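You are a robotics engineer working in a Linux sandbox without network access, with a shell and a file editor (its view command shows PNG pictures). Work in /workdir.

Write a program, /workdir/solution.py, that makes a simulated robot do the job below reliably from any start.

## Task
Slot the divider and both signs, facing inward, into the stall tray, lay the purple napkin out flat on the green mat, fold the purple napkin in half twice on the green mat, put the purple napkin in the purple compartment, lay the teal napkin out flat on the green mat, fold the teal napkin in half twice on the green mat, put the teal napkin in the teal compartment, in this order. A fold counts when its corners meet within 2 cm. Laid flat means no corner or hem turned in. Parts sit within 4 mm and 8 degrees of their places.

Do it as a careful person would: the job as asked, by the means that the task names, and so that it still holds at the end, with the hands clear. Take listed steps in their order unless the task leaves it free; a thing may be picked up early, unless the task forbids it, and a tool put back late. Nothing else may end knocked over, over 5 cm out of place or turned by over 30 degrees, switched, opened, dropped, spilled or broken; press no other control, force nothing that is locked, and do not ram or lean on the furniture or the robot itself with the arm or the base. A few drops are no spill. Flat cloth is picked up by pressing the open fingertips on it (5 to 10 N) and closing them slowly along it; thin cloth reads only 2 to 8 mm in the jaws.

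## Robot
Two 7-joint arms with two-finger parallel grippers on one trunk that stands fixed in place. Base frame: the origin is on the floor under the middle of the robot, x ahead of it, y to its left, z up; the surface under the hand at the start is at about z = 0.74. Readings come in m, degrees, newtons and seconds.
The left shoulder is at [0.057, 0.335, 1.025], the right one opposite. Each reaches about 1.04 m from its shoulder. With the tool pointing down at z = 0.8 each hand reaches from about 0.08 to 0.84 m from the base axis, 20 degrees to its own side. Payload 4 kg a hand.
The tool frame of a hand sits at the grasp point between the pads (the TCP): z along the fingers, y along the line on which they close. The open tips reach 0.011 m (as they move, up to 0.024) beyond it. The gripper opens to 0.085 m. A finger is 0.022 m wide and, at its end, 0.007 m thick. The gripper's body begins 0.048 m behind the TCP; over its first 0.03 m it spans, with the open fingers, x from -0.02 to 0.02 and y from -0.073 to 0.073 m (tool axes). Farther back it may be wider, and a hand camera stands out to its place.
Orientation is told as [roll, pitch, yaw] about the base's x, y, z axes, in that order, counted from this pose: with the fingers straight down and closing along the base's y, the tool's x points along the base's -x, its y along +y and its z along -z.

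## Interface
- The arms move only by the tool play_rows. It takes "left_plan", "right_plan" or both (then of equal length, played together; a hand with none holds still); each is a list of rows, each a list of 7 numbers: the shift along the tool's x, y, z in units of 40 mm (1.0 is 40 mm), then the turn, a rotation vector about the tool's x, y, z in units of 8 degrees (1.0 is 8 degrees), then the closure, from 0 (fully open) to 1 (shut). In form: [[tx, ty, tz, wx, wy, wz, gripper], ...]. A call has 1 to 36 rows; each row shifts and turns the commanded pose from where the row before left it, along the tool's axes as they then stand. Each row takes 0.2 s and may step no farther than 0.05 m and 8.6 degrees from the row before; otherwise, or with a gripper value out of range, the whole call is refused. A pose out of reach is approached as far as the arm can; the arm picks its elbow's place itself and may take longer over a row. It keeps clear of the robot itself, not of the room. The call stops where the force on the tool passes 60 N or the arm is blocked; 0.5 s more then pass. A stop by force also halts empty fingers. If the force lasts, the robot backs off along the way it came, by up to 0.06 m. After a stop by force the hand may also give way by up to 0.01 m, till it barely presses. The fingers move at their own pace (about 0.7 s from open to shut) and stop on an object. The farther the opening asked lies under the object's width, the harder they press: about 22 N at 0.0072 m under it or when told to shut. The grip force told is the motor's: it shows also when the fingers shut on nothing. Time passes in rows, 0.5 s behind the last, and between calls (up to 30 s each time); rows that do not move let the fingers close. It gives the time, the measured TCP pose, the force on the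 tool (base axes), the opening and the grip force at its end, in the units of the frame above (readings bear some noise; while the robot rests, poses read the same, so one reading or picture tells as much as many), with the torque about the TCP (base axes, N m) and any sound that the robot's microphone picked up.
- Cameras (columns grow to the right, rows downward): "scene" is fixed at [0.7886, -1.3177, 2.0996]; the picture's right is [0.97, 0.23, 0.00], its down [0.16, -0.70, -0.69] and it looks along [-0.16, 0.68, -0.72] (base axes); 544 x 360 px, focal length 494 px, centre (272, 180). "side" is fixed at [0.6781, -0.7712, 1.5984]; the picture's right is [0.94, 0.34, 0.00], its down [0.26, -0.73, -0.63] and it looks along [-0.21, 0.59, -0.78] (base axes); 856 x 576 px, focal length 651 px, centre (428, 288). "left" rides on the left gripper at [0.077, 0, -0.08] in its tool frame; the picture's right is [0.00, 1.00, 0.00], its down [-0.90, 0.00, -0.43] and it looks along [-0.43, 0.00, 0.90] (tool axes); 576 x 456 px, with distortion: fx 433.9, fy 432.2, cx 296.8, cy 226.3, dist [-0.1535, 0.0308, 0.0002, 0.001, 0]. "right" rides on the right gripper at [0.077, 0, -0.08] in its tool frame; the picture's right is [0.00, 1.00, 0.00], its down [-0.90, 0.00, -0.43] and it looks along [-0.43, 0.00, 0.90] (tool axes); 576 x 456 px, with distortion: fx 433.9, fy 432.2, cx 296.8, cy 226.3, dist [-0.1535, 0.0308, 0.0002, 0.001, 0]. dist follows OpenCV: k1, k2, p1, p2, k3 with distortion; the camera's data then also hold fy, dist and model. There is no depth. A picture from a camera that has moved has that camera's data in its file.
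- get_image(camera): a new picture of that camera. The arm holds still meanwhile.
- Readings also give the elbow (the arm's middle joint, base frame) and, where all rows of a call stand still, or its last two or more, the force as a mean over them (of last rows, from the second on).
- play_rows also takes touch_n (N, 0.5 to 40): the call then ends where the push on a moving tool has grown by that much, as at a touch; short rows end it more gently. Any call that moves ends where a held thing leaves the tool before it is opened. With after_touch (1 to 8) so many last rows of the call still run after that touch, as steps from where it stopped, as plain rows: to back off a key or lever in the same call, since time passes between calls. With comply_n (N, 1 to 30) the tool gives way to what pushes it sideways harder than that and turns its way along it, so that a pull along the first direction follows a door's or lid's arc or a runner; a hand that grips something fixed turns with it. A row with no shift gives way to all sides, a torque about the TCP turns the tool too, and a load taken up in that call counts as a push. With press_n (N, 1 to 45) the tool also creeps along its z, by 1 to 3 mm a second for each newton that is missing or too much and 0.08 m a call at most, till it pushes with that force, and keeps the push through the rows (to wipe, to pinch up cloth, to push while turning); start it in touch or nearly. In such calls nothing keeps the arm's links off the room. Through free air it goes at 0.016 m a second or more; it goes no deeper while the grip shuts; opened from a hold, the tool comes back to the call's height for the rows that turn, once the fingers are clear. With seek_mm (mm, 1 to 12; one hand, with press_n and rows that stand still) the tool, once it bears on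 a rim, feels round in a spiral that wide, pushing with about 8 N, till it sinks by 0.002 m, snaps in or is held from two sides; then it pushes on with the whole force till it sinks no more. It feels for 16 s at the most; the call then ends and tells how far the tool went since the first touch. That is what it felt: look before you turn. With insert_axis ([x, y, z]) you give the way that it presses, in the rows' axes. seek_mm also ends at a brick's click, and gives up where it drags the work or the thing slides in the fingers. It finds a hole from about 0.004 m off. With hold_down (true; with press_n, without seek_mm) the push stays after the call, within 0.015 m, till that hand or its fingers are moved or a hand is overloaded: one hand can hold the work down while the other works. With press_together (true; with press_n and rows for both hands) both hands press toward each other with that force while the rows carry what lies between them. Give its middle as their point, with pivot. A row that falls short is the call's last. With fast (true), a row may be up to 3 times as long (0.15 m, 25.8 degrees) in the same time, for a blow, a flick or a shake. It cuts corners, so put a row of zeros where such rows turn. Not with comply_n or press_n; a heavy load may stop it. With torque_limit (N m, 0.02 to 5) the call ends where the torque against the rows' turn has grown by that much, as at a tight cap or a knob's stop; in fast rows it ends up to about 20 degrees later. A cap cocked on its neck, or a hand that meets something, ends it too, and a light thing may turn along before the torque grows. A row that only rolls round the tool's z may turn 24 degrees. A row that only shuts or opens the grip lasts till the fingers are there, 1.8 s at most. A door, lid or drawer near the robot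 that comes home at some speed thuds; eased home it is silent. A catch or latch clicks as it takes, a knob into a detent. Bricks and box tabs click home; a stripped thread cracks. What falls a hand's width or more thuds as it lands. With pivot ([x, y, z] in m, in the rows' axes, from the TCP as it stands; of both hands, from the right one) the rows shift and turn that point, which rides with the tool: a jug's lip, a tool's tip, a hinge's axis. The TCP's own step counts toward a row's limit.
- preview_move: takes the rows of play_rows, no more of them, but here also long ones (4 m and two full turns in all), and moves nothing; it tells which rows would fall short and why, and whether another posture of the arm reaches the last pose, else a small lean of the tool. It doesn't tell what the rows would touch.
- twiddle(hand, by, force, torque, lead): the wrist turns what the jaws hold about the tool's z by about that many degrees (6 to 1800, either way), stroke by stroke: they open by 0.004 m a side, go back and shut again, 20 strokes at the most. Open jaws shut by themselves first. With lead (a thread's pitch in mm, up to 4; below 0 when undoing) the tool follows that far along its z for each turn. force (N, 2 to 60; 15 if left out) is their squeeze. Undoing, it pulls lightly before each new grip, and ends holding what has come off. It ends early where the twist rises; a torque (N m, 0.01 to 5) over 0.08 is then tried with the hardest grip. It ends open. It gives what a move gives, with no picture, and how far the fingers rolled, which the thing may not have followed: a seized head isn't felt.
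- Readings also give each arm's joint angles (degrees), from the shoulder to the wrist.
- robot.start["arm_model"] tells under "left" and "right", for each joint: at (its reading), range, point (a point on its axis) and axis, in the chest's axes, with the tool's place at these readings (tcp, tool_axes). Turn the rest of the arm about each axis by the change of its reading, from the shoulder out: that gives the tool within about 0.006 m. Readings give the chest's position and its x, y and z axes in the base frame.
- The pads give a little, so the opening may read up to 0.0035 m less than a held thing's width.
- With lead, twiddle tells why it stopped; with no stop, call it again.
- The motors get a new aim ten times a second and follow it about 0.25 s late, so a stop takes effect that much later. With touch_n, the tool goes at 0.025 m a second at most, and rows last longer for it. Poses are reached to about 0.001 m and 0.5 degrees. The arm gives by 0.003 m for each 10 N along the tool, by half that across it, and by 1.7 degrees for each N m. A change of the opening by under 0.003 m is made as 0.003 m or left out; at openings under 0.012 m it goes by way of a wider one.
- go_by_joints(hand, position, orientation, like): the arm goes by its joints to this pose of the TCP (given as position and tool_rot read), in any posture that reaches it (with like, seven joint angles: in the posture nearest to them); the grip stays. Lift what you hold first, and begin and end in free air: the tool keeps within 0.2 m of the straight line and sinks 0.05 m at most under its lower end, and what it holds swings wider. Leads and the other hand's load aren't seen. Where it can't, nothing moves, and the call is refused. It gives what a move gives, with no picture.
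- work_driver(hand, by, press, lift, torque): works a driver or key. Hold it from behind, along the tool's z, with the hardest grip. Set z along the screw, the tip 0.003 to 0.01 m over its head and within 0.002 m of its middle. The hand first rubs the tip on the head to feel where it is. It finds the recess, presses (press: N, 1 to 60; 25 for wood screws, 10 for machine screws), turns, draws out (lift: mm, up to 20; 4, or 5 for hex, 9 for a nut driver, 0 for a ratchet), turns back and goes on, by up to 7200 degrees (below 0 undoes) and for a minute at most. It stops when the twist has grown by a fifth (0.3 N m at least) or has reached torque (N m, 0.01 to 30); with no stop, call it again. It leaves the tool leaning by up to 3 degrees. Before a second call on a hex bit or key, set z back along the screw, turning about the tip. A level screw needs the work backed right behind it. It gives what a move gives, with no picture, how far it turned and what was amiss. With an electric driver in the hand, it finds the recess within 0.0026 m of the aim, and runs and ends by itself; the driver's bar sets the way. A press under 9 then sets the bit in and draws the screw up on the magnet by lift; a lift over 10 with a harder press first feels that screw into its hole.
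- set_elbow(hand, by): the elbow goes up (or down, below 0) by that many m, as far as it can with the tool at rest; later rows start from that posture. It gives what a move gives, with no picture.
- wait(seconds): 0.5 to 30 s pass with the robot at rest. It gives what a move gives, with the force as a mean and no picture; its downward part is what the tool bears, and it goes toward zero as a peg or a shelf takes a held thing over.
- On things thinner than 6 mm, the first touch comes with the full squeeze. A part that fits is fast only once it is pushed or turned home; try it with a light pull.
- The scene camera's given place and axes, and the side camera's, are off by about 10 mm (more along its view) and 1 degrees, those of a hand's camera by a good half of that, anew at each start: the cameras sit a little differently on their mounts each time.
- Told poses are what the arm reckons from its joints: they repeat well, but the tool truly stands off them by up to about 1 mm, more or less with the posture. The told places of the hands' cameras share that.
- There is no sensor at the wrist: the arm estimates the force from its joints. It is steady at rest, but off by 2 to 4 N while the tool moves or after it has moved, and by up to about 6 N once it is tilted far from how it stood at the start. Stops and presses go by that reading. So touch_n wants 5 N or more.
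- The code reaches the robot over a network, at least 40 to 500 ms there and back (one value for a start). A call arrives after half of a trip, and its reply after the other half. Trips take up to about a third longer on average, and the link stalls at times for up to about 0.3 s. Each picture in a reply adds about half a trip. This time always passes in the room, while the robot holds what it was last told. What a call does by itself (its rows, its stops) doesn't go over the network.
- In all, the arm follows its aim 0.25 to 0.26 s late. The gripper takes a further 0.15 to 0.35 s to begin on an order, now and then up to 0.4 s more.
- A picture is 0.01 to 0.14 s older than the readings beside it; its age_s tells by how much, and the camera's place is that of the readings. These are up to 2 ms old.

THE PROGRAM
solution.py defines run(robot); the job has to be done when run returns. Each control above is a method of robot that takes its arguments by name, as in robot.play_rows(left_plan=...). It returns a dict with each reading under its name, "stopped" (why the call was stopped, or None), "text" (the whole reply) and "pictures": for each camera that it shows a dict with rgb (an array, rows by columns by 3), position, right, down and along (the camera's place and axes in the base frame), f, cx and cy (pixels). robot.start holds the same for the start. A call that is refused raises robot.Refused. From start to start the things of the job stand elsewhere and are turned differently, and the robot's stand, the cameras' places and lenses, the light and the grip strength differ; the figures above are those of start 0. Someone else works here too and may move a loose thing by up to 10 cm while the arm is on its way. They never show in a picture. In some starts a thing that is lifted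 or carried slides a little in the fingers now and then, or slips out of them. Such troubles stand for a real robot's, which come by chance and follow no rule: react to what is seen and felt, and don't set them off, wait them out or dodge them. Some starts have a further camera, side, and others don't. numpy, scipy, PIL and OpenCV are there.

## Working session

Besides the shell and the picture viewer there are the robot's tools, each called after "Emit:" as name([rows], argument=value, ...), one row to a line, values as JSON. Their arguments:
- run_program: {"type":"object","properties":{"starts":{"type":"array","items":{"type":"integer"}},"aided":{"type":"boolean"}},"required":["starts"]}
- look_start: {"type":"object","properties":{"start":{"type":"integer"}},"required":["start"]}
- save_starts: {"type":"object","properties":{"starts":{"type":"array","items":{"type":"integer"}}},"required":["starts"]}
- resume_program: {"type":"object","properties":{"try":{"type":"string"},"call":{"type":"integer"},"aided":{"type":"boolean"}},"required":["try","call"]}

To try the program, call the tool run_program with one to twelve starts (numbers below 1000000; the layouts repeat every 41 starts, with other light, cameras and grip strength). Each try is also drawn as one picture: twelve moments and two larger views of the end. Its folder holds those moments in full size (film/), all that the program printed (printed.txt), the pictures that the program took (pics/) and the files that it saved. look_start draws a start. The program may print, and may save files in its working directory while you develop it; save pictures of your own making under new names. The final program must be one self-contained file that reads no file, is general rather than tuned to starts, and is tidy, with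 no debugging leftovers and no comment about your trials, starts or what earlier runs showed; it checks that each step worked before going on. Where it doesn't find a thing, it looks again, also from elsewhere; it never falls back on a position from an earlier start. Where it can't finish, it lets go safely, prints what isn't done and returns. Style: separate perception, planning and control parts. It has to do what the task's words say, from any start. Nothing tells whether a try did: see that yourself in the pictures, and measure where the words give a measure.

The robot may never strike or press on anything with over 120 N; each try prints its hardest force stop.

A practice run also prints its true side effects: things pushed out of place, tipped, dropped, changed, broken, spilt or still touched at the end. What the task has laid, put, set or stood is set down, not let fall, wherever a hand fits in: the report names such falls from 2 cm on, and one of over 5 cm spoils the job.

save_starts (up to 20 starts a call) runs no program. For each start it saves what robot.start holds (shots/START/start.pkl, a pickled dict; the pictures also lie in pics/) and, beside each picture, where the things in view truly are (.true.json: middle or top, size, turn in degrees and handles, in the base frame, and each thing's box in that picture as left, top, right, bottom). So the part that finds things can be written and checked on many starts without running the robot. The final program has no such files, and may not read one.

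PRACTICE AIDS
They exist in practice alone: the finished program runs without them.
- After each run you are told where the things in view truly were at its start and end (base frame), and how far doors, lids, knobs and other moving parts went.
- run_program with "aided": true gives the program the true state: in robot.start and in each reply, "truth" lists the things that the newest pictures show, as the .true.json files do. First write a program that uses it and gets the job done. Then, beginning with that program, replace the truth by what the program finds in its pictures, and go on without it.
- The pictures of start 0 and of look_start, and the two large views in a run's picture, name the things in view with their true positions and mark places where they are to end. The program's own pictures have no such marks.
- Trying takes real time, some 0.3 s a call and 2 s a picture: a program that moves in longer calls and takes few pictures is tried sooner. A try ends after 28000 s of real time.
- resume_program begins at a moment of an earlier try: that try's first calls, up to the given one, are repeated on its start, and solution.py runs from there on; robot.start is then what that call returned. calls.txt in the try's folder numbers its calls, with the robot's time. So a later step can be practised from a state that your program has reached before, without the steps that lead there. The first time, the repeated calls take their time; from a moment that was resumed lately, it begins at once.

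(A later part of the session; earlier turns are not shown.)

```bash
cd /workdir && cat src/a_head.py src/b_see.py
```

```text
"""Fit out the stall tray, fold both napkins on the mat and put each in its compartment.

The file has four parts: perception (pictures to places), planning (places to tool
paths), control (tool paths to robot calls) and the job, which chains and checks them.
Lengths are in metres and angles in degrees, in the base frame unless said otherwise.
"""
from dataclasses import dataclass, replace
from functools import partial

import cv2
import numpy as np
from scipy.ndimage import gaussian_filter1d
from scipy.optimize import least_squares
from scipy.spatial.transform import Rotation

# ======================================================================================
# Shapes of the things and of the robot
# ======================================================================================

TABLE = 0.74
MAT_SIZE = (0.36, 0.44)
MAT_GRID = 0.05
NAPKIN = 0.28

# The tray's own x runs from the purple end to the sign rail.
TRAY_SIZE = (0.406, 0.196)
TRAY_INSIDE = (-0.197, 0.179, 0.092)
TRAY_FLOOR = 0.745
TRAY_RIM = 0.774
FELT_SIZE = (0.1766, 0.168)
FELT_X = {"purple": -0.1062, "teal": 0.0888}
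COMPARTMENT_X = {"purple": -0.104, "teal": 0.086}

# The block in which the parts stand at first; its own x runs from the signs to the divider.
BLOCK_SIZE = (0.076, 0.2)
BLOCK_TOP = 0.76


@dataclass(frozen=True)
class Part:
    """An upright board. Its size is thickness, length and height; places are those of its foot's middle."""
    name: str
    size: tuple
    stand: tuple
    seat: tuple

    @property
    def corners(self):
        return np.array([[x, y, z] for x in (-0.5, 0.5) for y in (-0.5, 0.5) for z in (0, 1)]) * self.size


DIVIDER = Part("divider", (0.004, 0.183, 0.044), (0.022, 0.0, 0.745), (-0.009, 0.0, TRAY_FLOOR))
SIGNS = tuple(Part(name, (0.002, 0.072, 0.06), (-0.022, y, 0.746), (0.194, y, 0.76))
              for name, y in (("first sign", -0.048), ("second sign", 0.048)))

HANDS = ("left", "right")
SIDE = {"left": 1, "right": -1}
FINGERS_DOWN = np.diag([-1.0, 1.0, -1.0])
FULL_OPENING = 0.085
FINGER_WIDTH = 0.022
FINGER_THICKNESS = 0.007
CAMERA_PLACE = np.array([0.077, 0.0, -0.08])
CAMERA_TILT = 25.5

X, Y, Z = np.eye(3)


class Trouble(Exception):
    """A step did not work."""


def turn_about_z(degrees):
    return Rotation.from_euler("z", degrees, degrees=True).as_matrix()


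def tip_reach(opening):
    """How far the fingertips reach beyond the TCP at this opening."""
    return 0.024 - 0.0125 * (opening / FULL_OPENING) ** 3


@dataclass(frozen=True)
class Place:
    """Where a thing lies on the table and how it is turned."""
    x: float
    y: float
    yaw: float = 0.0

    @property
    def axes(self):
        return turn_about_z(self.yaw)

    def at(self, x=0.0, y=0.0, z=TABLE):
        return self.to_base(np.array([x, y, z]))

    def to_base(self, points):
        return points @ self.axes.T + [self.x, self.y, 0.0]

    def to_own(self, points):
        return (points - np.array([self.x, self.y, 0.0])) @ self.axes

    def shifted(self, x=0.0, y=0.0):
        return Place(*self.at(x, y)[:2], self.yaw)

    def distance(self, other):
        return float(np.hypot(self.x - other.x, self.y - other.y))


# ======================================================================================
# Perception
# ======================================================================================

# Weights on log(R, G, B) that tell a surface from what lies around it.
GREENER = np.array([-1.0, 1.0, 0.0])
BLUER = np.array([-1.0, 0.0, 1.0])
MORE_PURPLE = np.array([0.0, -1.0, 1.0])
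LESS_GREEN = np.array([1.0, -2.0, 1.0])
BRIGHTER = np.ones(3) / 3
DARK_LEVEL = 15.0


class Picture:
    """One picture with the camera's projection, corrected by the camera's true seat on its mount."""

    def __init__(self, data, mount=np.zeros(6), cast=np.zeros(3)):
        self.rgb = np.asarray(data["rgb"], np.float32)
        self.log = (np.log(self.rgb + DARK_LEVEL) - cast).astype(np.float32)
        self.told_place = np.array(data["position"], float)
        self.told_axes = np.array([data["right"], data["down"], data["along"]], float).T
        self.focal = np.array([data["f"], data.get("fy", data["f"])], float)
        self.centre = np.array([data["cx"], data["cy"]], float)
        self.distortion = np.array(data.get("dist", np.zeros(5)), float)
        self.clear = np.ones(self.rgb.shape[:2], np.uint8)
        self.set_mount(mount)

    def set_mount(self, mount):
        self.place = self.told_place + self.told_axes @ mount[:3]
        self.axes = self.told_axes @ Rotation.from_rotvec(mount[3:]).as_matrix()

    def hide_fingers(self):
        """Leave out the dark shapes that reach in from the lower border of a hand's picture."""
        value = cv2.GaussianBlur(self.rgb, (0, 0), 1.5).max(axis=2)
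        half = len(value) // 2
        dark = (value < 0.42 * np.median(value[:half])).astype(np.uint8)
        dark[:half] = 0
        dark = cv2.morphologyEx(dark, cv2.MORPH_OPEN, np.ones((7, 7), np.uint8))
        _, labels = cv2.connectedComponents(dark)
        fingers = np.isin(labels, labels[-1][labels[-1] > 0]).astype(np.uint8)
        self.clear = 1 - cv2.dilate(fingers, np.ones((45, 71), np.uint8))

    def hide(self, points):
        """Leave out what a body with these corners covers."""
        hull = cv2.convexHull(self.project(points).astype(np.int32))
        cv2.fillConvexPoly(self.clear, hull, 0)
        cv2.polylines(self.clear, [hull], True, 0, 30)

    def from_tool(self, points):
        """Base-frame places of points that are given in the tool frame of this camera's hand."""
        sin, cos = np.sin(np.radians(CAMERA_TILT)), np.cos(np.radians(CAMERA_TILT))
        camera_axes = np.array([[0, 1, 0], [-cos, 0, -sin], [-sin, 0, cos]]).T
        return (points - CAMERA_PLACE) @ camera_axes @ self.told_axes.T + self.told_place

    def project(self, points):
        seen = (points - self.place) @ self.axes
        depth = np.maximum(seen[..., 2], 1e-3)
        x, y = seen[..., 0] / depth, seen[..., 1] / depth
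        r2 = np.minimum(x * x + y * y, 1.5)
        k1, k2, p1, p2, k3 = self.distortion
        gain = 1 + r2 * (k1 + r2 * (k2 + r2 * k3))
        bent = np.stack([x * gain + 2 * p1 * x * y + p2 * (r2 + 2 * x * x),
                         y * gain + p1 * (r2 + 2 * y * y) + 2 * p2 * x * y], axis=-1)
        return bent * self.focal + self.centre

    def read(self, pixels, with_fingers=False):
        """Log colours at a grid of pixels, and where they are to be trusted."""
        u, v = pixels[..., 0].astype(np.float32), pixels[..., 1].astype(np.float32)
        clear = np.ones_like(self.clear) if with_fingers else self.clear
        seen = cv2.remap(clear[:-1, :-1], u - 0.5, v - 0.5, cv2.INTER_NEAREST) > 0
        return cv2.remap(self.log, u, v, cv2.INTER_LINEAR, borderMode=cv2.BORDER_REPLICATE), seen


class TopView:
    """A picture redrawn as a map of a level plane: rows run along the place's x, columns along its y."""

    def __init__(self, picture, place, size, cell, z=TABLE):
        self.place, self.cell = place, cell
        self.xs, self.ys = (np.arange(-round(s / 2 / cell), round(s / 2 / cell) + 1) * cell for s in size)
        x, y = np.meshgrid(self.xs, self.ys, indexing="ij")
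        self.points = place.to_base(np.stack([x, y, np.full_like(x, z)], axis=-1))
        self.log, self.seen = picture.read(picture.project(self.points))

    def tints(self):
        """Green over red, blue over green, and brightness."""
        log = cv2.GaussianBlur(self.log, (0, 0), 1.0)
        return log @ GREENER, log @ MORE_PURPLE, log @ BRIGHTER

    def best_match(self, patches, yaws, rim=0.02):
        """Best place and its score (up to 1) for rectangles, each given as (mask, x offset, size)."""
        reach = max(abs(offset) + np.hypot(*size) / 2 for _, offset, size in patches) + 2 * rim
        steps = np.arange(-int(reach / self.cell), int(reach / self.cell) + 1) * self.cell
        grid = np.stack(np.meshgrid(steps, steps, indexing="ij"), axis=-1)
        best = (-np.inf, None)
        for yaw in yaws:
            own = grid @ turn_about_z(yaw)[:2, :2]
            score = 0
            for mask, offset, size in patches:
                beyond = np.max(np.abs(own - [offset, 0]) - np.array(size) / 2, axis=-1)
                inside = np.clip(0.5 - beyond / self.cell, 0, 1)
                around = (beyond < rim) * (1 - inside)
                kernel = (inside / inside.sum() - 0.5 * around / around.sum()).astype(np.float32)
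                field = np.where(self.seen, mask, 0.4).astype(np.float32)
                score = score + cv2.filter2D(field, -1, kernel, borderType=cv2.BORDER_CONSTANT) / len(patches)
            i, j = np.unravel_index(np.argmax(score), score.shape)
            if score[i, j] > best[0]:
                best = (float(score[i, j]), Place(*self.points[i, j, :2], self.place.yaw + yaw))
        return best[1], best[0]


@dataclass
class Marks:
    """Points on the edges or drawn lines of a thing, in its own frame."""
    points: np.ndarray
    along: np.ndarray
    outward: np.ndarray
    weights: np.ndarray

    @staticmethod
    def line(start, end, outward, weights, spacing=0.008):
        start, end = np.array(start, float), np.array(end, float)
        length = np.linalg.norm(end - start)
        points = np.linspace(start, end, int(length / spacing) + 2)
        return Marks(points, *(np.tile(v, (len(points), 1)) for v in ((end - start) / length, outward, weights)))

    @staticmethod
    def outline(size, z, weights, x=0.0, margin=0.008, spacing=0.008):
        sides = []
        for outward, along, depth, length in ((X, Y, *size), (-X, Y, *size), (Y, X, *size[::-1]), (-Y, X, *size[::-1])):
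            middle, half = np.array([x, 0, z]) + outward * depth / 2, along * (length / 2 - margin)
            sides.append(Marks.line(middle - half, middle + half, outward, weights, spacing))
        return Marks.join(sides)

    @staticmethod
    def join(parts):
        return Marks(*(np.concatenate([getattr(p, name) for p in parts])
                       for name in ("points", "along", "outward", "weights")))

    def only(self, keep):
        return Marks(self.points[keep], self.along[keep], self.outward[keep], self.weights[keep])


@dataclass
class Sighting:
    """Where marks were found in a picture, and the direction across them there."""
    picture: Picture
    marks: Marks
    pixels: np.ndarray
    across: np.ndarray
    scale: np.ndarray

    def misfit(self, to_base):
        """Pixels by which the marks, so placed, lie outside of where they were found."""
        return np.sum((self.picture.project(to_base(self.marks.points)) - self.pixels) * self.across, axis=1)


def sight(picture, marks, to_base, reach, least=0.2, drawn=False, smear=3, with_fingers=False):
    """Search across each mark for the strongest colour step, or for a bright drawn line."""
    pixels = picture.project(to_base(marks.points))
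    along = picture.project(to_base(marks.points + 0.001 * marks.along)) - pixels
    along /= np.linalg.norm(along, axis=1, keepdims=True) + 1e-9
    across = along[:, ::-1] * [1, -1]
    scale = np.sum((picture.project(to_base(marks.points + 0.001 * marks.outward)) - pixels) * across, axis=1) / 0.001
    across, scale = across * np.sign(scale)[:, None], np.abs(scale)
    height, width = picture.clear.shape
    keep = np.all((pixels > -40) & (pixels < [width + 40, height + 40]), axis=1) & (scale > 100)
    marks, pixels, along, across, scale = marks.only(keep), pixels[keep], along[keep], across[keep], scale[keep]
    if not keep.any():
        return Sighting(picture, marks, pixels, across, scale)

    flank = 8
    steps = np.arange(-int(2 * reach * scale.max()) - flank - 2, int(2 * reach * scale.max()) + flank + 3) * 0.5
    line = pixels[:, None] + steps[None, :, None] * across[:, None]
    profile, seen = 0, True
    for shift in range(-smear, smear + 1):
        log, clear = picture.read(line + shift * along[:, None], with_fingers)
        profile, seen = profile + np.einsum("ijk,ik->ij", log, marks.weights) / (2 * smear + 1), seen & clear
    seen = cv2.erode(seen.astype(np.uint8), np.ones((1, 2 * flank + 1), np.uint8), borderValue=0) > 0
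    seen &= np.abs(steps) <= reach * scale[:, None] + 0.5
    response = -gaussian_filter1d(profile, 2.0, axis=1, order=2 if drawn else 1, mode="nearest")
    peak = np.clip(np.argmax(np.where(seen, response, -np.inf), axis=1), flank, len(steps) - flank - 1)
    rows = np.arange(len(peak))
    before, top, after = (response[rows, peak + k] for k in (-1, 0, 1))
    inner, outer = profile[rows, peak - flank + 2], profile[rows, peak + flank - 2]
    contrast = profile[rows, peak] - np.maximum(inner, outer) if drawn else inner - outer
    found = seen[rows, peak] & (top >= before) & (top >= after) & (contrast > least)
    offset = steps[peak] + 0.25 * (before - after) / np.minimum(before - 2 * top + after, -1e-9)
    return Sighting(picture, marks.only(found), (pixels + offset[:, None] * across)[found], across[found], scale[found])


def still_there(picture, marks, place):
    """Whether a thing's edges show where they were seen before."""
    _, in_view = picture.read(picture.project(place.to_base(marks.points))[None])
    return len(sight(picture, marks, place.to_base, 0.004).scale) >= 0.4 * in_view.sum()


def fit_place(picture, marks_at, guess, reaches, least=0.2):
    """Refine a place from edges. Gives it with the number of marks that bear it out both in x and in y."""
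    place = guess
    for reach in reaches:
        marks = marks_at(place)
        found = sight(picture, marks, place.to_base, reach, least)
        start = np.array([place.x, place.y, place.yaw])

        def misfit(v):
            return np.r_[found.misfit(Place(*v).to_base), (v - start) * [30, 30, 0.05]]

        fit = least_squares(misfit, start, loss="cauchy", f_scale=max(0.7, 250 * reach), x_scale=[0.001, 0.001, 0.5])
        place = Place(*fit.x)
    agree = np.abs(found.marks.outward[np.abs(fit.fun[:-3]) < 0.001 * found.scale]).sum(axis=0)
    return place, int(min(agree[:2]))


# ---- The mat, and the hand cameras' calibration on it --------------------------------

MAT_TINT = (0.34, -0.16)
MAT_EDGES = Marks.outline(MAT_SIZE, TABLE, BLUER)
MAT_LINES = Marks.join(
    [Marks.line([i * MAT_GRID, -0.175, TABLE], [i * MAT_GRID, 0.175, TABLE], X, BRIGHTER, 0.051) for i in range(-3, 4)]
    + [Marks.line([-0.125, j * MAT_GRID, TABLE], [0.125, j * MAT_GRID, TABLE], Y, BRIGHTER, 0.051) for j in range(-4, 5)])


def mat_mask(view):
    green, blue, _ = view.tints()
    return (green > 0.14) & (green < 0.55) & (blue < -0.02) & (blue < 0.1 - 0.4 * green)


def find_mat(picture, around, span):
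    view = TopView(picture, around, span, 0.005)
    mat, score = view.best_match([(mat_mask(view), 0.0, MAT_SIZE)], np.arange(-20, 21, 2))
    return mat if score > 0.4 else None


def colour_cast(picture, mat):
    """What has to come off this camera's log colours for the mat to show its usual tint."""
    view = TopView(picture, mat, (0.24, 0.24), 0.004)
    green, blue, _ = (np.median(tint[view.seen]) for tint in view.tints())
    return np.array([MAT_TINT[0] - green, 0.0, blue - MAT_TINT[1]])


def finger_marks(opening):
    """The outline of both open fingertips, in the tool frame."""
    tip, edge, lines = 0.0105, 0.0096, []
    for side in (-1, 1):
        pad = side * opening / 2
        lines += [Marks.line([edge, pad + side * 0.0025, tip], [edge, pad + side * 0.0045, tip], Z, -BRIGHTER, 0.0002),
                  Marks.line([-0.006, pad, tip], [0.006, pad, tip], -side * Y, -BRIGHTER, 0.002),
                  Marks.line([-edge, pad, tip - 0.02], [-edge, pad, tip - 0.005], -side * Y, -BRIGHTER, 0.002)]
    return Marks.join(lines)


DEBUG = {}


def calibrate(turned, close, mat, opening):
    """A hand camera's seat on its mount, and the mat's place.

    `turned` are pictures of the mat between which only the wrist has turned; `close` shows
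    the open fingers in front of the mat.
    """
    def mat_to_base(v):
        lean = Rotation.from_rotvec([v[9], v[10], 0]).as_matrix()
        return lambda points: Place(*v[6:9]).to_base((points - TABLE * Z) @ lean.T + TABLE * Z)

    prior = np.r_[np.zeros(6), mat.x, mat.y, mat.yaw, np.zeros(2)]
    doubt = np.array([0.01] * 3 + [0.02] * 3 + [1, 1, 100] + [0.001, 0.001])
    values = prior
    for reach in (0.045, 0.02, 0.008, 0.004, 0.003, 0.002):
        on_mat = [sight(p, MAT_EDGES, mat_to_base(values), reach, 0.35) for p in turned]
        on_tool = []
        if reach < 0.005:
            on_mat += [sight(p, MAT_LINES, mat_to_base(values), reach, 0.025, drawn=True, smear=20) for p in turned]
        if reach < 0.01:
            on_tool = [sight(close, finger_marks(opening), close.from_tool, 0.004, 0.2, with_fingers=True)]

        def misfit(v):
            for picture in turned + [close]:
                picture.set_mount(v[:6])
            return np.concatenate([s.misfit(mat_to_base(v)) for s in on_mat]
                                  + [s.misfit(close.from_tool) for s in on_tool] + [(v - prior) / doubt])

        values = least_squares(misfit, values, loss="cauchy", f_scale=max(0.6, 150 * reach),
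                               x_scale=np.minimum(doubt, [0.01] * 8 + [1] * 3)).x
    agree = np.abs(misfit(values)) < 1.0
    DEBUG.update(on_tool=on_tool, on_mat=on_mat, values=values, errors=np.abs(misfit(values)))
    if agree.sum() < max(250, 0.7 * len(agree)):
        return None
    return values[:6], Place(*values[6:9])


# ---- The tray and the block ----------------------------------------------------------

FELT_WEIGHTS = {"purple": MORE_PURPLE, "teal": BLUER}


def find_tray(picture, around, span):
    view = TopView(picture, around, span, 0.005, TRAY_FLOOR)
    green, blue, _ = view.tints()
    masks = {"purple": (blue > 0.12) & (green < 0), "teal": (green > 0.4) & (green + blue > 0.36)}
    tray, score = view.best_match([(masks[c], FELT_X[c], FELT_SIZE) for c in masks], np.arange(-30, 31, 3), rim=0.012)
    return tray if score > 0.4 else None


def felt_marks(picture, tray, divided):
    """The felts' outlines as this camera sees them: where a wall hides an edge, that wall's upper edge."""
    eye, parts = tray.to_own(picture.place), []
    near, far, side = TRAY_INSIDE
    for colour, x in FELT_X.items():
        marks = Marks.outline(FELT_SIZE, TRAY_FLOOR, FELT_WEIGHTS[colour], x, margin=0.012, spacing=0.005)
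        walls = [(-X, -near, TRAY_RIM), (X, far, TRAY_RIM), (Y, side, TRAY_RIM), (-Y, side, TRAY_RIM)]
        if divided:
            inward = X * np.sign(DIVIDER.seat[0] - x)
            walls.append((inward, inward @ DIVIDER.seat - DIVIDER.size[0] / 2, DIVIDER.seat[2] + DIVIDER.size[2]))
        keep = np.ones(len(marks.points), bool)
        for outward, distance, top in walls:
            crossing = marks.points + (eye - marks.points) * ((top - marks.points[:, 2:]) / (eye[2] - marks.points[:, 2:]))
            hidden = crossing @ outward - distance
            behind = (hidden > 0) & (marks.outward @ outward > 0.5)
            marks.points[behind] = (crossing - hidden[:, None] * outward)[behind]
            keep &= (hidden < -0.003) | (marks.outward @ outward > 0.5)
        parts.append(marks.only(keep))
    return Marks.join(parts)


def fit_tray(picture, guess, divided):
    tray, support = fit_place(picture, partial(felt_marks, picture, divided=divided), guess, (0.009, 0.004, 0.002), 0.35)
    return tray if support >= 12 else None


def find_block(picture, around, span):
    view = TopView(picture, around, span, 0.003, BLOCK_TOP)
    green, blue, _ = view.tints()
    brown = (green < -0.08) & (blue < -0.02) & (blue - green > -0.03)
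    block, score = view.best_match([(brown, 0.0, BLOCK_SIZE)], np.arange(-45, 46, 3), rim=0.015)
    return block if score > 0.5 else None


def block_marks(picture, block):
    """The block's outline against the table: its foot on the sides that face the camera, else its top."""
    marks = Marks.outline(BLOCK_SIZE, BLOCK_TOP, LESS_GREEN * 2.5, margin=0.004, spacing=0.003)
    facing = np.sum((block.to_own(picture.place) - marks.points) * marks.outward, axis=1) > 0
    marks.points[facing, 2] = TABLE
    return marks


def fit_block(picture, guess):
    block, support = fit_place(picture, partial(block_marks, picture), guess, (0.007, 0.004, 0.002))
    return block if support >= 15 else None


# ---- The divider and the signs -------------------------------------------------------

FLOWER_HEIGHT = 0.045


def sign_offset(picture, place, foot):
    """How far along and above this foot point a sign stands, by the flower on its -x face; None if none shows."""
    y, z = np.meshgrid(np.arange(-0.03, 0.03, 0.0005), np.arange(-0.025, 0.035, 0.0005))
    face = np.stack([np.full_like(y, -0.001), y, z + FLOWER_HEIGHT], axis=-1) + foot
    log, seen = picture.read(picture.project(place.to_base(face)))
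    flower = seen & (cv2.GaussianBlur(log @ MORE_PURPLE, (0, 0), 1.5) > 0.2)
    if not 400 < flower.sum() < 2000:
        return None
    return np.array([y[flower].mean(), z[flower].mean()])


def divider_rise(picture, tray):
    """How high the divider's ends stand over their places, by how much purple felt it hides from the teal side."""
    x, top, rises = DIVIDER.seat[0] - DIVIDER.size[0] / 2, DIVIDER.seat[2] + DIVIDER.size[2], []
    for side in (-1, 1):
        marks = Marks.line([x, side * 0.02, top], [x, side * 0.065, top], Z, -MORE_PURPLE, 0.003)
        edge = sight(picture, marks, tray.to_base, 0.05, 0.3)
        if len(edge.scale) < 5:
            return None
        rises.append(-np.median(edge.misfit(tray.to_base) / edge.scale))
    return np.array(rises)


# ---- The napkins ---------------------------------------------------------------------

CLOTH_WEIGHTS = {"purple": MORE_PURPLE + 0.3 * BRIGHTER, "teal": BLUER + 0.5 * BRIGHTER}


def cloth_mask(view, colour, tray):
    """Where this napkin lies outside the tray, its print included."""
    green, blue, _ = view.tints()
    if colour == "purple":
        mask = (blue > 0.08) & (green < 0.05)
    else:
        mask = (green > 0.12) & (blue + 0.3 * green > MAT_TINT[1] + 0.3 * MAT_TINT[0] + 0.075)
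    in_tray = np.all(np.abs(tray.to_own(view.points)[..., :2]) < np.array(TRAY_SIZE) / 2 + 0.01, axis=-1)
    return mask & ~in_tray & view.seen


def find_napkin(picture, colour, tray, around, span):
    view = TopView(picture, around, span, 0.004)
    napkin, score = view.best_match([(cloth_mask(view, colour, tray), 0.0, (NAPKIN, NAPKIN))], np.arange(-44, 45, 2), 0.015)
    return napkin if score > 0.5 else None


def hem_marks(colour):
    return Marks.outline((NAPKIN, NAPKIN), TABLE, CLOTH_WEIGHTS[colour], spacing=0.005)


def fit_napkin(picture, guess, colour):
    napkin, support = fit_place(picture, lambda _: hem_marks(colour), guess, (0.008, 0.005, 0.004), 0.2)
    return napkin if support >= 15 else None


def hem_stray(picture, colour, napkin):
    """How far a napkin's hems stray from a flat square."""
    hems = sight(picture, hem_marks(colour), napkin.to_base, 0.03, 0.2)
    return float(np.percentile(np.abs(hems.misfit(napkin.to_base) / hems.scale), 90))


def midline_point(picture, colour, napkin, y):
    """The point halfway between the two hems, at this y of a flat napkin."""
    middle = 0.0
    for side in (-1, 1):
        marks = Marks.line([side * NAPKIN / 2, y - 0.03, TABLE], [side * NAPKIN / 2, y + 0.015, TABLE], side * X,
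                           CLOTH_WEIGHTS[colour], 0.003)
        hem = sight(picture, marks, napkin.to_base, 0.007, 0.2)
        if len(hem.scale) >= 5:
            middle -= side * np.median(hem.misfit(napkin.to_base) / hem.scale) / 2
    return napkin.at(middle, y)


class Packet:
    """The outline of a folded napkin, measured in the frame of `place`."""

    def __init__(self, view, mask):
        mask = cv2.morphologyEx(mask.astype(np.uint8), cv2.MORPH_OPEN, np.ones((5, 5), np.uint8))
        outlines, _ = cv2.findContours(mask, cv2.RETR_EXTERNAL, cv2.CHAIN_APPROX_NONE)
        if not outlines:
            raise Trouble("the napkin is not to be seen")
        self.mask = cv2.drawContours(np.zeros_like(mask), [max(outlines, key=cv2.contourArea)], 0, 1, -1) > 0
        self.view, self.place = view, view.place
        self.area = self.mask.sum() * view.cell ** 2
        self.whole = bool(view.seen[cv2.dilate(self.mask.astype(np.uint8), np.ones((5, 5), np.uint8)) > 0].all())
        self.middle = view.points[self.mask].mean(axis=0)

    def span_x(self, y, half=0.012):
        """Near and far end of the cloth along the line at this y."""
        return self._span(self.mask.T, self.view.ys, self.view.xs, y, half)

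    def span_y(self, x, half=0.012):
        return self._span(self.mask, self.view.xs, self.view.ys, x, half)

    def _span(self, mask, lines, steps, at, half):
        rows = mask[(np.abs(lines - at) <= half) & mask.any(axis=1)]
        if not len(rows):
            raise Trouble("the napkin is not where its outline should be")
        return (float(np.median(steps[rows.argmax(axis=1)])) - self.view.cell / 2,
                float(np.median(steps[::-1][rows[:, ::-1].argmax(axis=1)])) + self.view.cell / 2)


def packet_on_mat(picture, colour, tray, around):
    """A folded napkin, in a frame at its middle whose y runs along its long hems."""
    def outline(place):
        view = TopView(picture, place, (0.36, 0.44), 0.001, TABLE + 0.001)
        return Packet(view, cloth_mask(view, colour, tray))

    packet = outline(around)
    packet = outline(Place(*packet.middle[:2], around.yaw))
    base = 0.32 * np.ptp(packet.span_y(0.0))
    slope = (packet.span_x(-base)[0] - packet.span_x(base)[0]) / (2 * base)
    return outline(Place(*packet.middle[:2], around.yaw + np.degrees(np.arctan(slope))))


def packet_in_tray(picture, colour, tray):
    view = TopView(picture, tray.shifted(COMPARTMENT_X[colour]), (0.18, 0.176), 0.001, TRAY_FLOOR + 0.003)
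    green, blue, _ = view.tints()
    if colour == "purple":
        mask = (blue > 0.08) & (blue < 0.4)
    else:
        mask = (green > 0.12) & (green < 0.62) & (blue > -0.12)
    return Packet(view, mask & view.seen)
```

```bash
cd /workdir && cat src/c_plan.py src/d_control.py
```

```text
# ======================================================================================
# Planning
# ======================================================================================

UPRIGHT = np.zeros(3)
SHOULDERS = {hand: np.array([0.06, 0.335 * SIDE[hand], 1.025]) for hand in HANDS}
WRIST_BEHIND_TCP = 0.31
ARM_LENGTH = 0.72
TRAVEL_HEIGHT = 0.87


def tool_axes(yaw, lean):
    return Rotation.from_rotvec(np.cross(Z, lean), degrees=True).as_matrix() @ turn_about_z(yaw) @ FINGERS_DOWN


@dataclass(frozen=True)
class Pose:
    """A hand's state. The wrist leans toward `lean`, by as many degrees as that vector is long."""
    point: np.ndarray
    yaw: float
    lean: np.ndarray
    opening: float

    @staticmethod
    def placing(in_tool, at, yaw, lean=UPRIGHT, opening=FULL_OPENING):
        """The pose that brings a point of the tool frame to a place."""
        return Pose(at - tool_axes(yaw, lean) @ in_tool, yaw, lean, opening)

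    @staticmethod
    def tips_at(at, yaw, lean=UPRIGHT, opening=FULL_OPENING):
        return Pose.placing(tip_reach(opening) * Z, at, yaw, lean, opening)

    @staticmethod
    def from_axes(point, axes, opening):
        up = -axes[:, 2]
        lean = up * [1, 1, 0] / max(np.hypot(*up[:2]), 1e-9) * np.degrees(np.arccos(min(up[2], 1.0)))
        turn = axes.T @ tool_axes(0.0, lean)
        return Pose(point, float(np.degrees(np.arctan2(turn[1, 0], turn[0, 0])) % 360), lean, opening)

    @property
    def axes(self):
        return tool_axes(self.yaw, self.lean)

    @property
    def tips(self):
        return self.point + self.axes[:, 2] * tip_reach(self.opening)

    def moved(self, shift):
        return replace(self, point=self.point + shift)

    def raised_to(self, z):
        return self.moved(Z * max(0.0, z - self.point[2]))

    def opened(self, opening):
        return replace(self, opening=opening)

    def toward(self, other, share):
        return Pose(*(a + (b - a) * share for a, b in
                      ((self.point, other.point), (self.yaw, other.yaw), (self.lean, other.lean))), other.opening)


def in_reach(hand, pose):
    return np.linalg.norm(pose.point - WRIST_BEHIND_TCP * pose.axes[:, 2] - SHOULDERS[hand]) <= ARM_LENGTH


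def rest_pose(hand, mat):
    """Out of the other hand's way and of the scene camera's view."""
    y = max(mat.y, 0.05) + 0.41 if hand == "left" else min(mat.y, 0.0) - 0.5
    return Pose(np.array([0.36, y, 1.05]), 270.0 if hand == "left" else 180.0, UPRIGHT, FULL_OPENING)


def elbow_up_posture(hand, pose):
    """Rough joint angles that leave the wrist free to turn either way."""
    offset = pose.point - SHOULDERS[hand]
    bearing = np.degrees(np.arctan2(offset[1], offset[0]))
    return [-SIDE[hand] * bearing, 15.0, 0.0, 92.0, 0.0, 73.0, -SIDE[hand] * (pose.yaw - 180 - bearing)]


def view_pose(hand, target, distance, yaw, opening=FULL_OPENING):
    """Puts the target in the middle of what the fingers leave free of the picture; None if out of reach."""
    spot = CAMERA_PLACE + distance * np.array([-0.31, 0.0, 0.95])
    homeward = (SHOULDERS[hand] - target) * [1, 1, 0]
    for angle in range(0, 33, 4):
        pose = Pose.placing(spot, target, yaw, angle * homeward / np.linalg.norm(homeward), opening)
        if in_reach(hand, pose):
            return pose
    return None


def search_spots(near):
    """Places to look down on, which together cover the table's working area; the nearest first."""
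    spots = [Place(x, y) for x in (0.42, 0.68) for y in np.arange(-0.5, 0.6, 0.25)]
    return sorted(spots, key=near.distance)


# ---- The divider and the signs -------------------------------------------------------

PART_YAW = {"left": 90.0, "right": 270.0}
PART_OPENING = 0.024
GRIP_DEPTH = 0.02


@dataclass(frozen=True)
class Grip:
    """A hold on an upright part's upper edge. The wrist leans in the part's plane, toward its own y."""
    part: Part
    hand: str
    lean: float
    slid: float = 0.0

    def in_tool(self, points):
        """Where points of the part, counted from its foot, lie in the tool frame."""
        tips = (self.part.size[2] - GRIP_DEPTH + self.slid) * Z
        return tip_reach(0.0) * Z + (points - tips) @ tool_axes(PART_YAW[self.hand], self.lean * Y)

    def pose(self, place, foot, tilt=0.0, opening=0.0):
        """The pose for the part's foot at this point of the place's frame, its +y end lowered by `tilt`."""
        return Pose.placing(self.in_tool(np.zeros(3)), place.at(*foot), place.yaw + PART_YAW[self.hand],
                            (self.lean + tilt) * place.axes[:, 1], opening)


def choose_grip(part, block, tray):
    """The most upright grip with which one hand reaches both the part's stand and its seat."""
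    for angle in range(0, 45, 4):
        for hand in ("right", "left"):
            grip = Grip(part, hand, angle * SIDE[hand])
            ends = (grip.pose(block, part.stand), grip.pose(tray, part.seat))
            if all(in_reach(hand, pose.moved(0.06 * Z)) for pose in ends):
                return grip
    raise Trouble(f"no hand reaches both the {part.name} and its seat")


# ---- The napkins ---------------------------------------------------------------------

DRAG_INSET = 0.01
DRAG_LEAN = 4.0
PINCH_SPREAD = 0.118
CLOTH_RELEASE = 0.014


@dataclass(frozen=True)
class Drag:
    """Open fingertips pressed on a napkin just inside its leading hem, and where they take it."""
    start: Pose
    end: Pose


def fold_place(mat):
    """Where a napkin is laid out: on the mat, as near as may be to the middle between the shoulders."""
    return mat.shifted(-0.01, -np.clip(mat.y, -0.05, 0.05))


def next_drag(napkin, goal):
    """The next straight pull toward the goal, first into its lane and then along it; None once there."""
    x, y, _ = goal.to_own(napkin.at())
    if abs(x) < 0.014 and abs(y) < 0.02 and abs(napkin.yaw - goal.yaw) < 4:
        return None
    if abs(x) > max(0.014, min(0.045, 0.3 * abs(y))):
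        lead, yaw = -np.sign(x) * X, 180.0
        end = goal.shifted(np.sign(x) * min(0.022, 0.1 * abs(y)), y)
    else:
        lead, yaw, end = (-Y if y > 0 else Y), 270.0, goal
    poses = (Pose.tips_at(place.at(*lead[:2] * (NAPKIN / 2 - DRAG_INSET)), place.yaw + yaw, -DRAG_LEAN * place.axes @ lead)
             for place in (napkin, end))
    return Drag(*poses)


def hanging_length(opening):
    """How far half a napkin hangs below fingertips that have gathered this much of it."""
    return NAPKIN / 2 - opening / 2 + 0.006


def fold_path(pinch, offset, start, way, yaw, lean):
    """From a pinch on the middle line: lift till both halves hang, then lay them down by trailing their hems.

    `offset` is this hand's place along the crease; the ramp begins over `start` and runs along `way`.
    """
    length = hanging_length(pinch.opening)

    def pose(along, height, angle=lean, opening=0.0):
        return Pose.tips_at(start + offset + along * way + height * Z, yaw, angle * way, opening)

    lift = [pinch.opened(0.0).moved(Z * (TABLE + length + 0.046 - pinch.point[2]))]
    over = [pose(0.0, length + 0.022)] * 3
    ramp = [pose(0.0, length + 0.008), pose(0.13, length - 0.04), pose(0.24, 0.008)]
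    leave = [pose(0.24, 0.008, opening=CLOTH_RELEASE), pose(0.265, 0.012, opening=CLOTH_RELEASE)]
    rise = [pose(0.27, 0.04, lean / 2, CLOTH_RELEASE), pose(0.265, 0.13, 0.0, CLOTH_RELEASE)]
    return lift, over, ramp, leave, rise


def stow_path(pinch, tray, colour):
    """From a pinch by the second crease: lift, come in over the compartment's near wall and lay the packet down."""
    def pose(y, height, opening=0.0):
        return Pose.tips_at(tray.at(COMPARTMENT_X[colour] - 0.002, y, TABLE + height), tray.yaw + 180,
                            -25 * tray.axes[:, 1], opening)

    lift = [pinch.opened(0.0).moved(Z * (TABLE + 0.174 - pinch.point[2]))]
    over = [pose(0.14, 0.13)]
    ramp = [pose(0.07, 0.115), pose(0.02, 0.06), pose(-0.031, 0.04), pose(-0.046, 0.014)]
    down = pose(-0.046, 0.014, CLOTH_RELEASE)
    return lift, over, ramp, [down, down.moved(-0.045 * down.axes[:, 2])]

# ======================================================================================
# Control
# ======================================================================================

ROWS_PER_CALL = 36
SHIFT_UNIT = 0.04
TURN_UNIT = 8.0
BUMP_FORCE = 25.0
EMPTY_WIDTH = 0.0012


class Dropped(Trouble):
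    """What a hand carried is no longer between its fingers."""


class Arms:
    """Moves the hands through poses and keeps the latest readings."""

    def __init__(self, robot):
        self.robot, self.readings = robot, robot.start
        self.openings = {hand: min(self.width(hand), FULL_OPENING) for hand in HANDS}

    def pose(self, hand):
        axes = Rotation.from_euler("xyz", self.readings[f"{hand}_tool_rot"], degrees=True).as_matrix() @ FINGERS_DOWN
        return Pose.from_axes(np.array(self.readings[f"{hand}_position"]), axes, self.openings[hand])

    def width(self, hand):
        return self.readings[f"{hand}_grip_width"]

    def force(self, hand):
        return float(np.linalg.norm(self.readings[f"{hand}_wrist_force"]))

    def holds(self, hand):
        return self.openings[hand] == 0.0 and self.width(hand) > EMPTY_WIDTH

    def reset_posture(self, hand, pose):
        like = elbow_up_posture(hand, pose)
        for _ in range(2):
            self.readings = self.robot.go_by_joints(
                hand=hand, position=pose.point.tolist(), orientation=[0.0, 0.0, (pose.yaw + 180) % 360 - 180],
                like=[float(angle) for angle in like])
            if np.abs(np.array(self.readings[f"{hand}_joint angles"]) - like).max() < 45:
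                return

    def move(self, paths, step=0.04, **options):
        """Take hands through their lists of poses, in step with each other. Tells whether a touch ended it."""
        hands = list(paths)
        steps = self._in_steps(paths, step)
        for _ in range(len(steps) + 3):
            self._play(hands, steps[:ROWS_PER_CALL], options)
            played = min(len(steps), ROWS_PER_CALL)
            if self.readings["stopped"]:
                if "touch_n" in options or "seek_mm" in options:
                    return True
                if max(map(self.force, hands)) > BUMP_FORCE + options.get("press_n", 0):
                    raise Trouble("a hand has run into something")
                played = self._nearest_step(hands, steps[:played]) + 1
            steps = steps[played:]
            if not steps:
                break
        for hand in hands:
            miss = self.pose(hand).point - paths[hand][-1].point
            if np.linalg.norm(miss[:2] if "press_n" in options else miss) > 0.015:
                raise Trouble(f"the {hand} hand does not get to where it is sent")
        return False

    def go(self, hand, *poses, **options):
        return self.move({hand: list(poses)}, **options)

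    def travel(self, targets, height=TRAVEL_HEIGHT):
        """Go to poses by way of a height at which the fingers clear all that stands on the table."""
        paths = {}
        for hand, pose in targets.items():
            paths[hand] = [self.pose(hand).raised_to(height), pose.raised_to(height), pose]
        self.move(paths)

    def stay(self, hands, rows=1, opening=None, **options):
        paths = {hand: [self.pose(hand).opened(self.openings[hand] if opening is None else opening)] * rows
                 for hand in hands}
        return self.move(paths, **options)

    def shift(self, hands, shift, **options):
        return self.move({hand: [self.pose(hand).moved(shift)] for hand in hands}, **options)

    def press_on_table(self, poses, force):
        """From a little above, set the fingertips down at these poses and press."""
        self.move({hand: [pose.moved(height * Z) for height in (0.03, 0.018, 0.008, 0.004)] for hand, pose in poses.items()})
        self.stay(poses, 5, press_n=force)

    def pinch(self, hands, force, pace):
        """Shut the pressed fingertips along the cloth, by `pace` in each row."""
        openings = list(np.arange(self.openings[hands[0]] - pace, 0.003, -pace)) + [0.0] * 4
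        self.move({hand: [self.pose(hand)] * 2 + [self.pose(hand).opened(w) for w in openings] for hand in hands},
                  press_n=force)

    def drag(self, hand, end, force):
        """Slide the pressed fingertips over the table to this pose."""
        here = self.pose(hand)
        self.go(hand, *[here] * 3, end.moved(Z * (here.point[2] - end.point[2])), step=0.012, press_n=force)

    def _in_steps(self, paths, step):
        steps, before = [], [self.pose(hand) for hand in paths]
        for poses in zip(*paths.values()):
            count = max(max(np.linalg.norm(b.point - a.point) / step,
                            (abs(b.yaw - a.yaw) + np.linalg.norm(b.lean - a.lean)) / TURN_UNIT)
                        for a, b in zip(before, poses))
            count = max(1, int(np.ceil(count)))
            steps += [[a.toward(b, (i + 1) / count) for a, b in zip(before, poses)] for i in range(count)]
            before = poses
        return steps

    def _play(self, hands, steps, options):
        plans = {}
        for hand, poses in zip(hands, zip(*steps)):
            before, rows = self.pose(hand), []
            for pose in poses:
                shift = before.axes.T @ (pose.point - before.point) / SHIFT_UNIT
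                turn = Rotation.from_matrix(before.axes.T @ pose.axes).as_rotvec(degrees=True) / TURN_UNIT
                rows.append([float(v) for v in (*shift, *turn, 1 - pose.opening / FULL_OPENING)])
                before = pose
            plans[f"{hand}_plan"] = rows
            self.openings[hand] = before.opening
        self.readings = self.robot.play_rows(**plans, **options)

    def _nearest_step(self, hands, steps):
        """Where in its steps a call was cut short."""
        gaps = [sum(np.linalg.norm(pose.point - self.pose(hand).point) + abs(pose.opening - self.width(hand))
                    + np.linalg.norm(pose.axes - self.pose(hand).axes) * 0.1
                    for hand, pose in zip(hands, poses)) for poses in steps]
        return int(np.argmin(gaps))


class Cameras:
    """Takes pictures and applies what has been learnt about each camera."""

    def __init__(self, robot):
        self.robot = robot
        self.fixed = [name for name in ("scene", "side") if name in robot.start["pictures"]]
        self.mounts, self.casts, self.loads = {}, {}, {}

    def picture(self, name):
        data = self.robot.get_image(camera=name)["pictures"][name]
        picture = Picture(data, self.mounts.get(name, np.zeros(6)), self.casts.get(name, np.zeros(3)))
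        if name in HANDS:
            picture.hide_fingers()
        if name in self.loads:
            picture.hide(picture.from_tool(self.loads[name]))
        return picture
```

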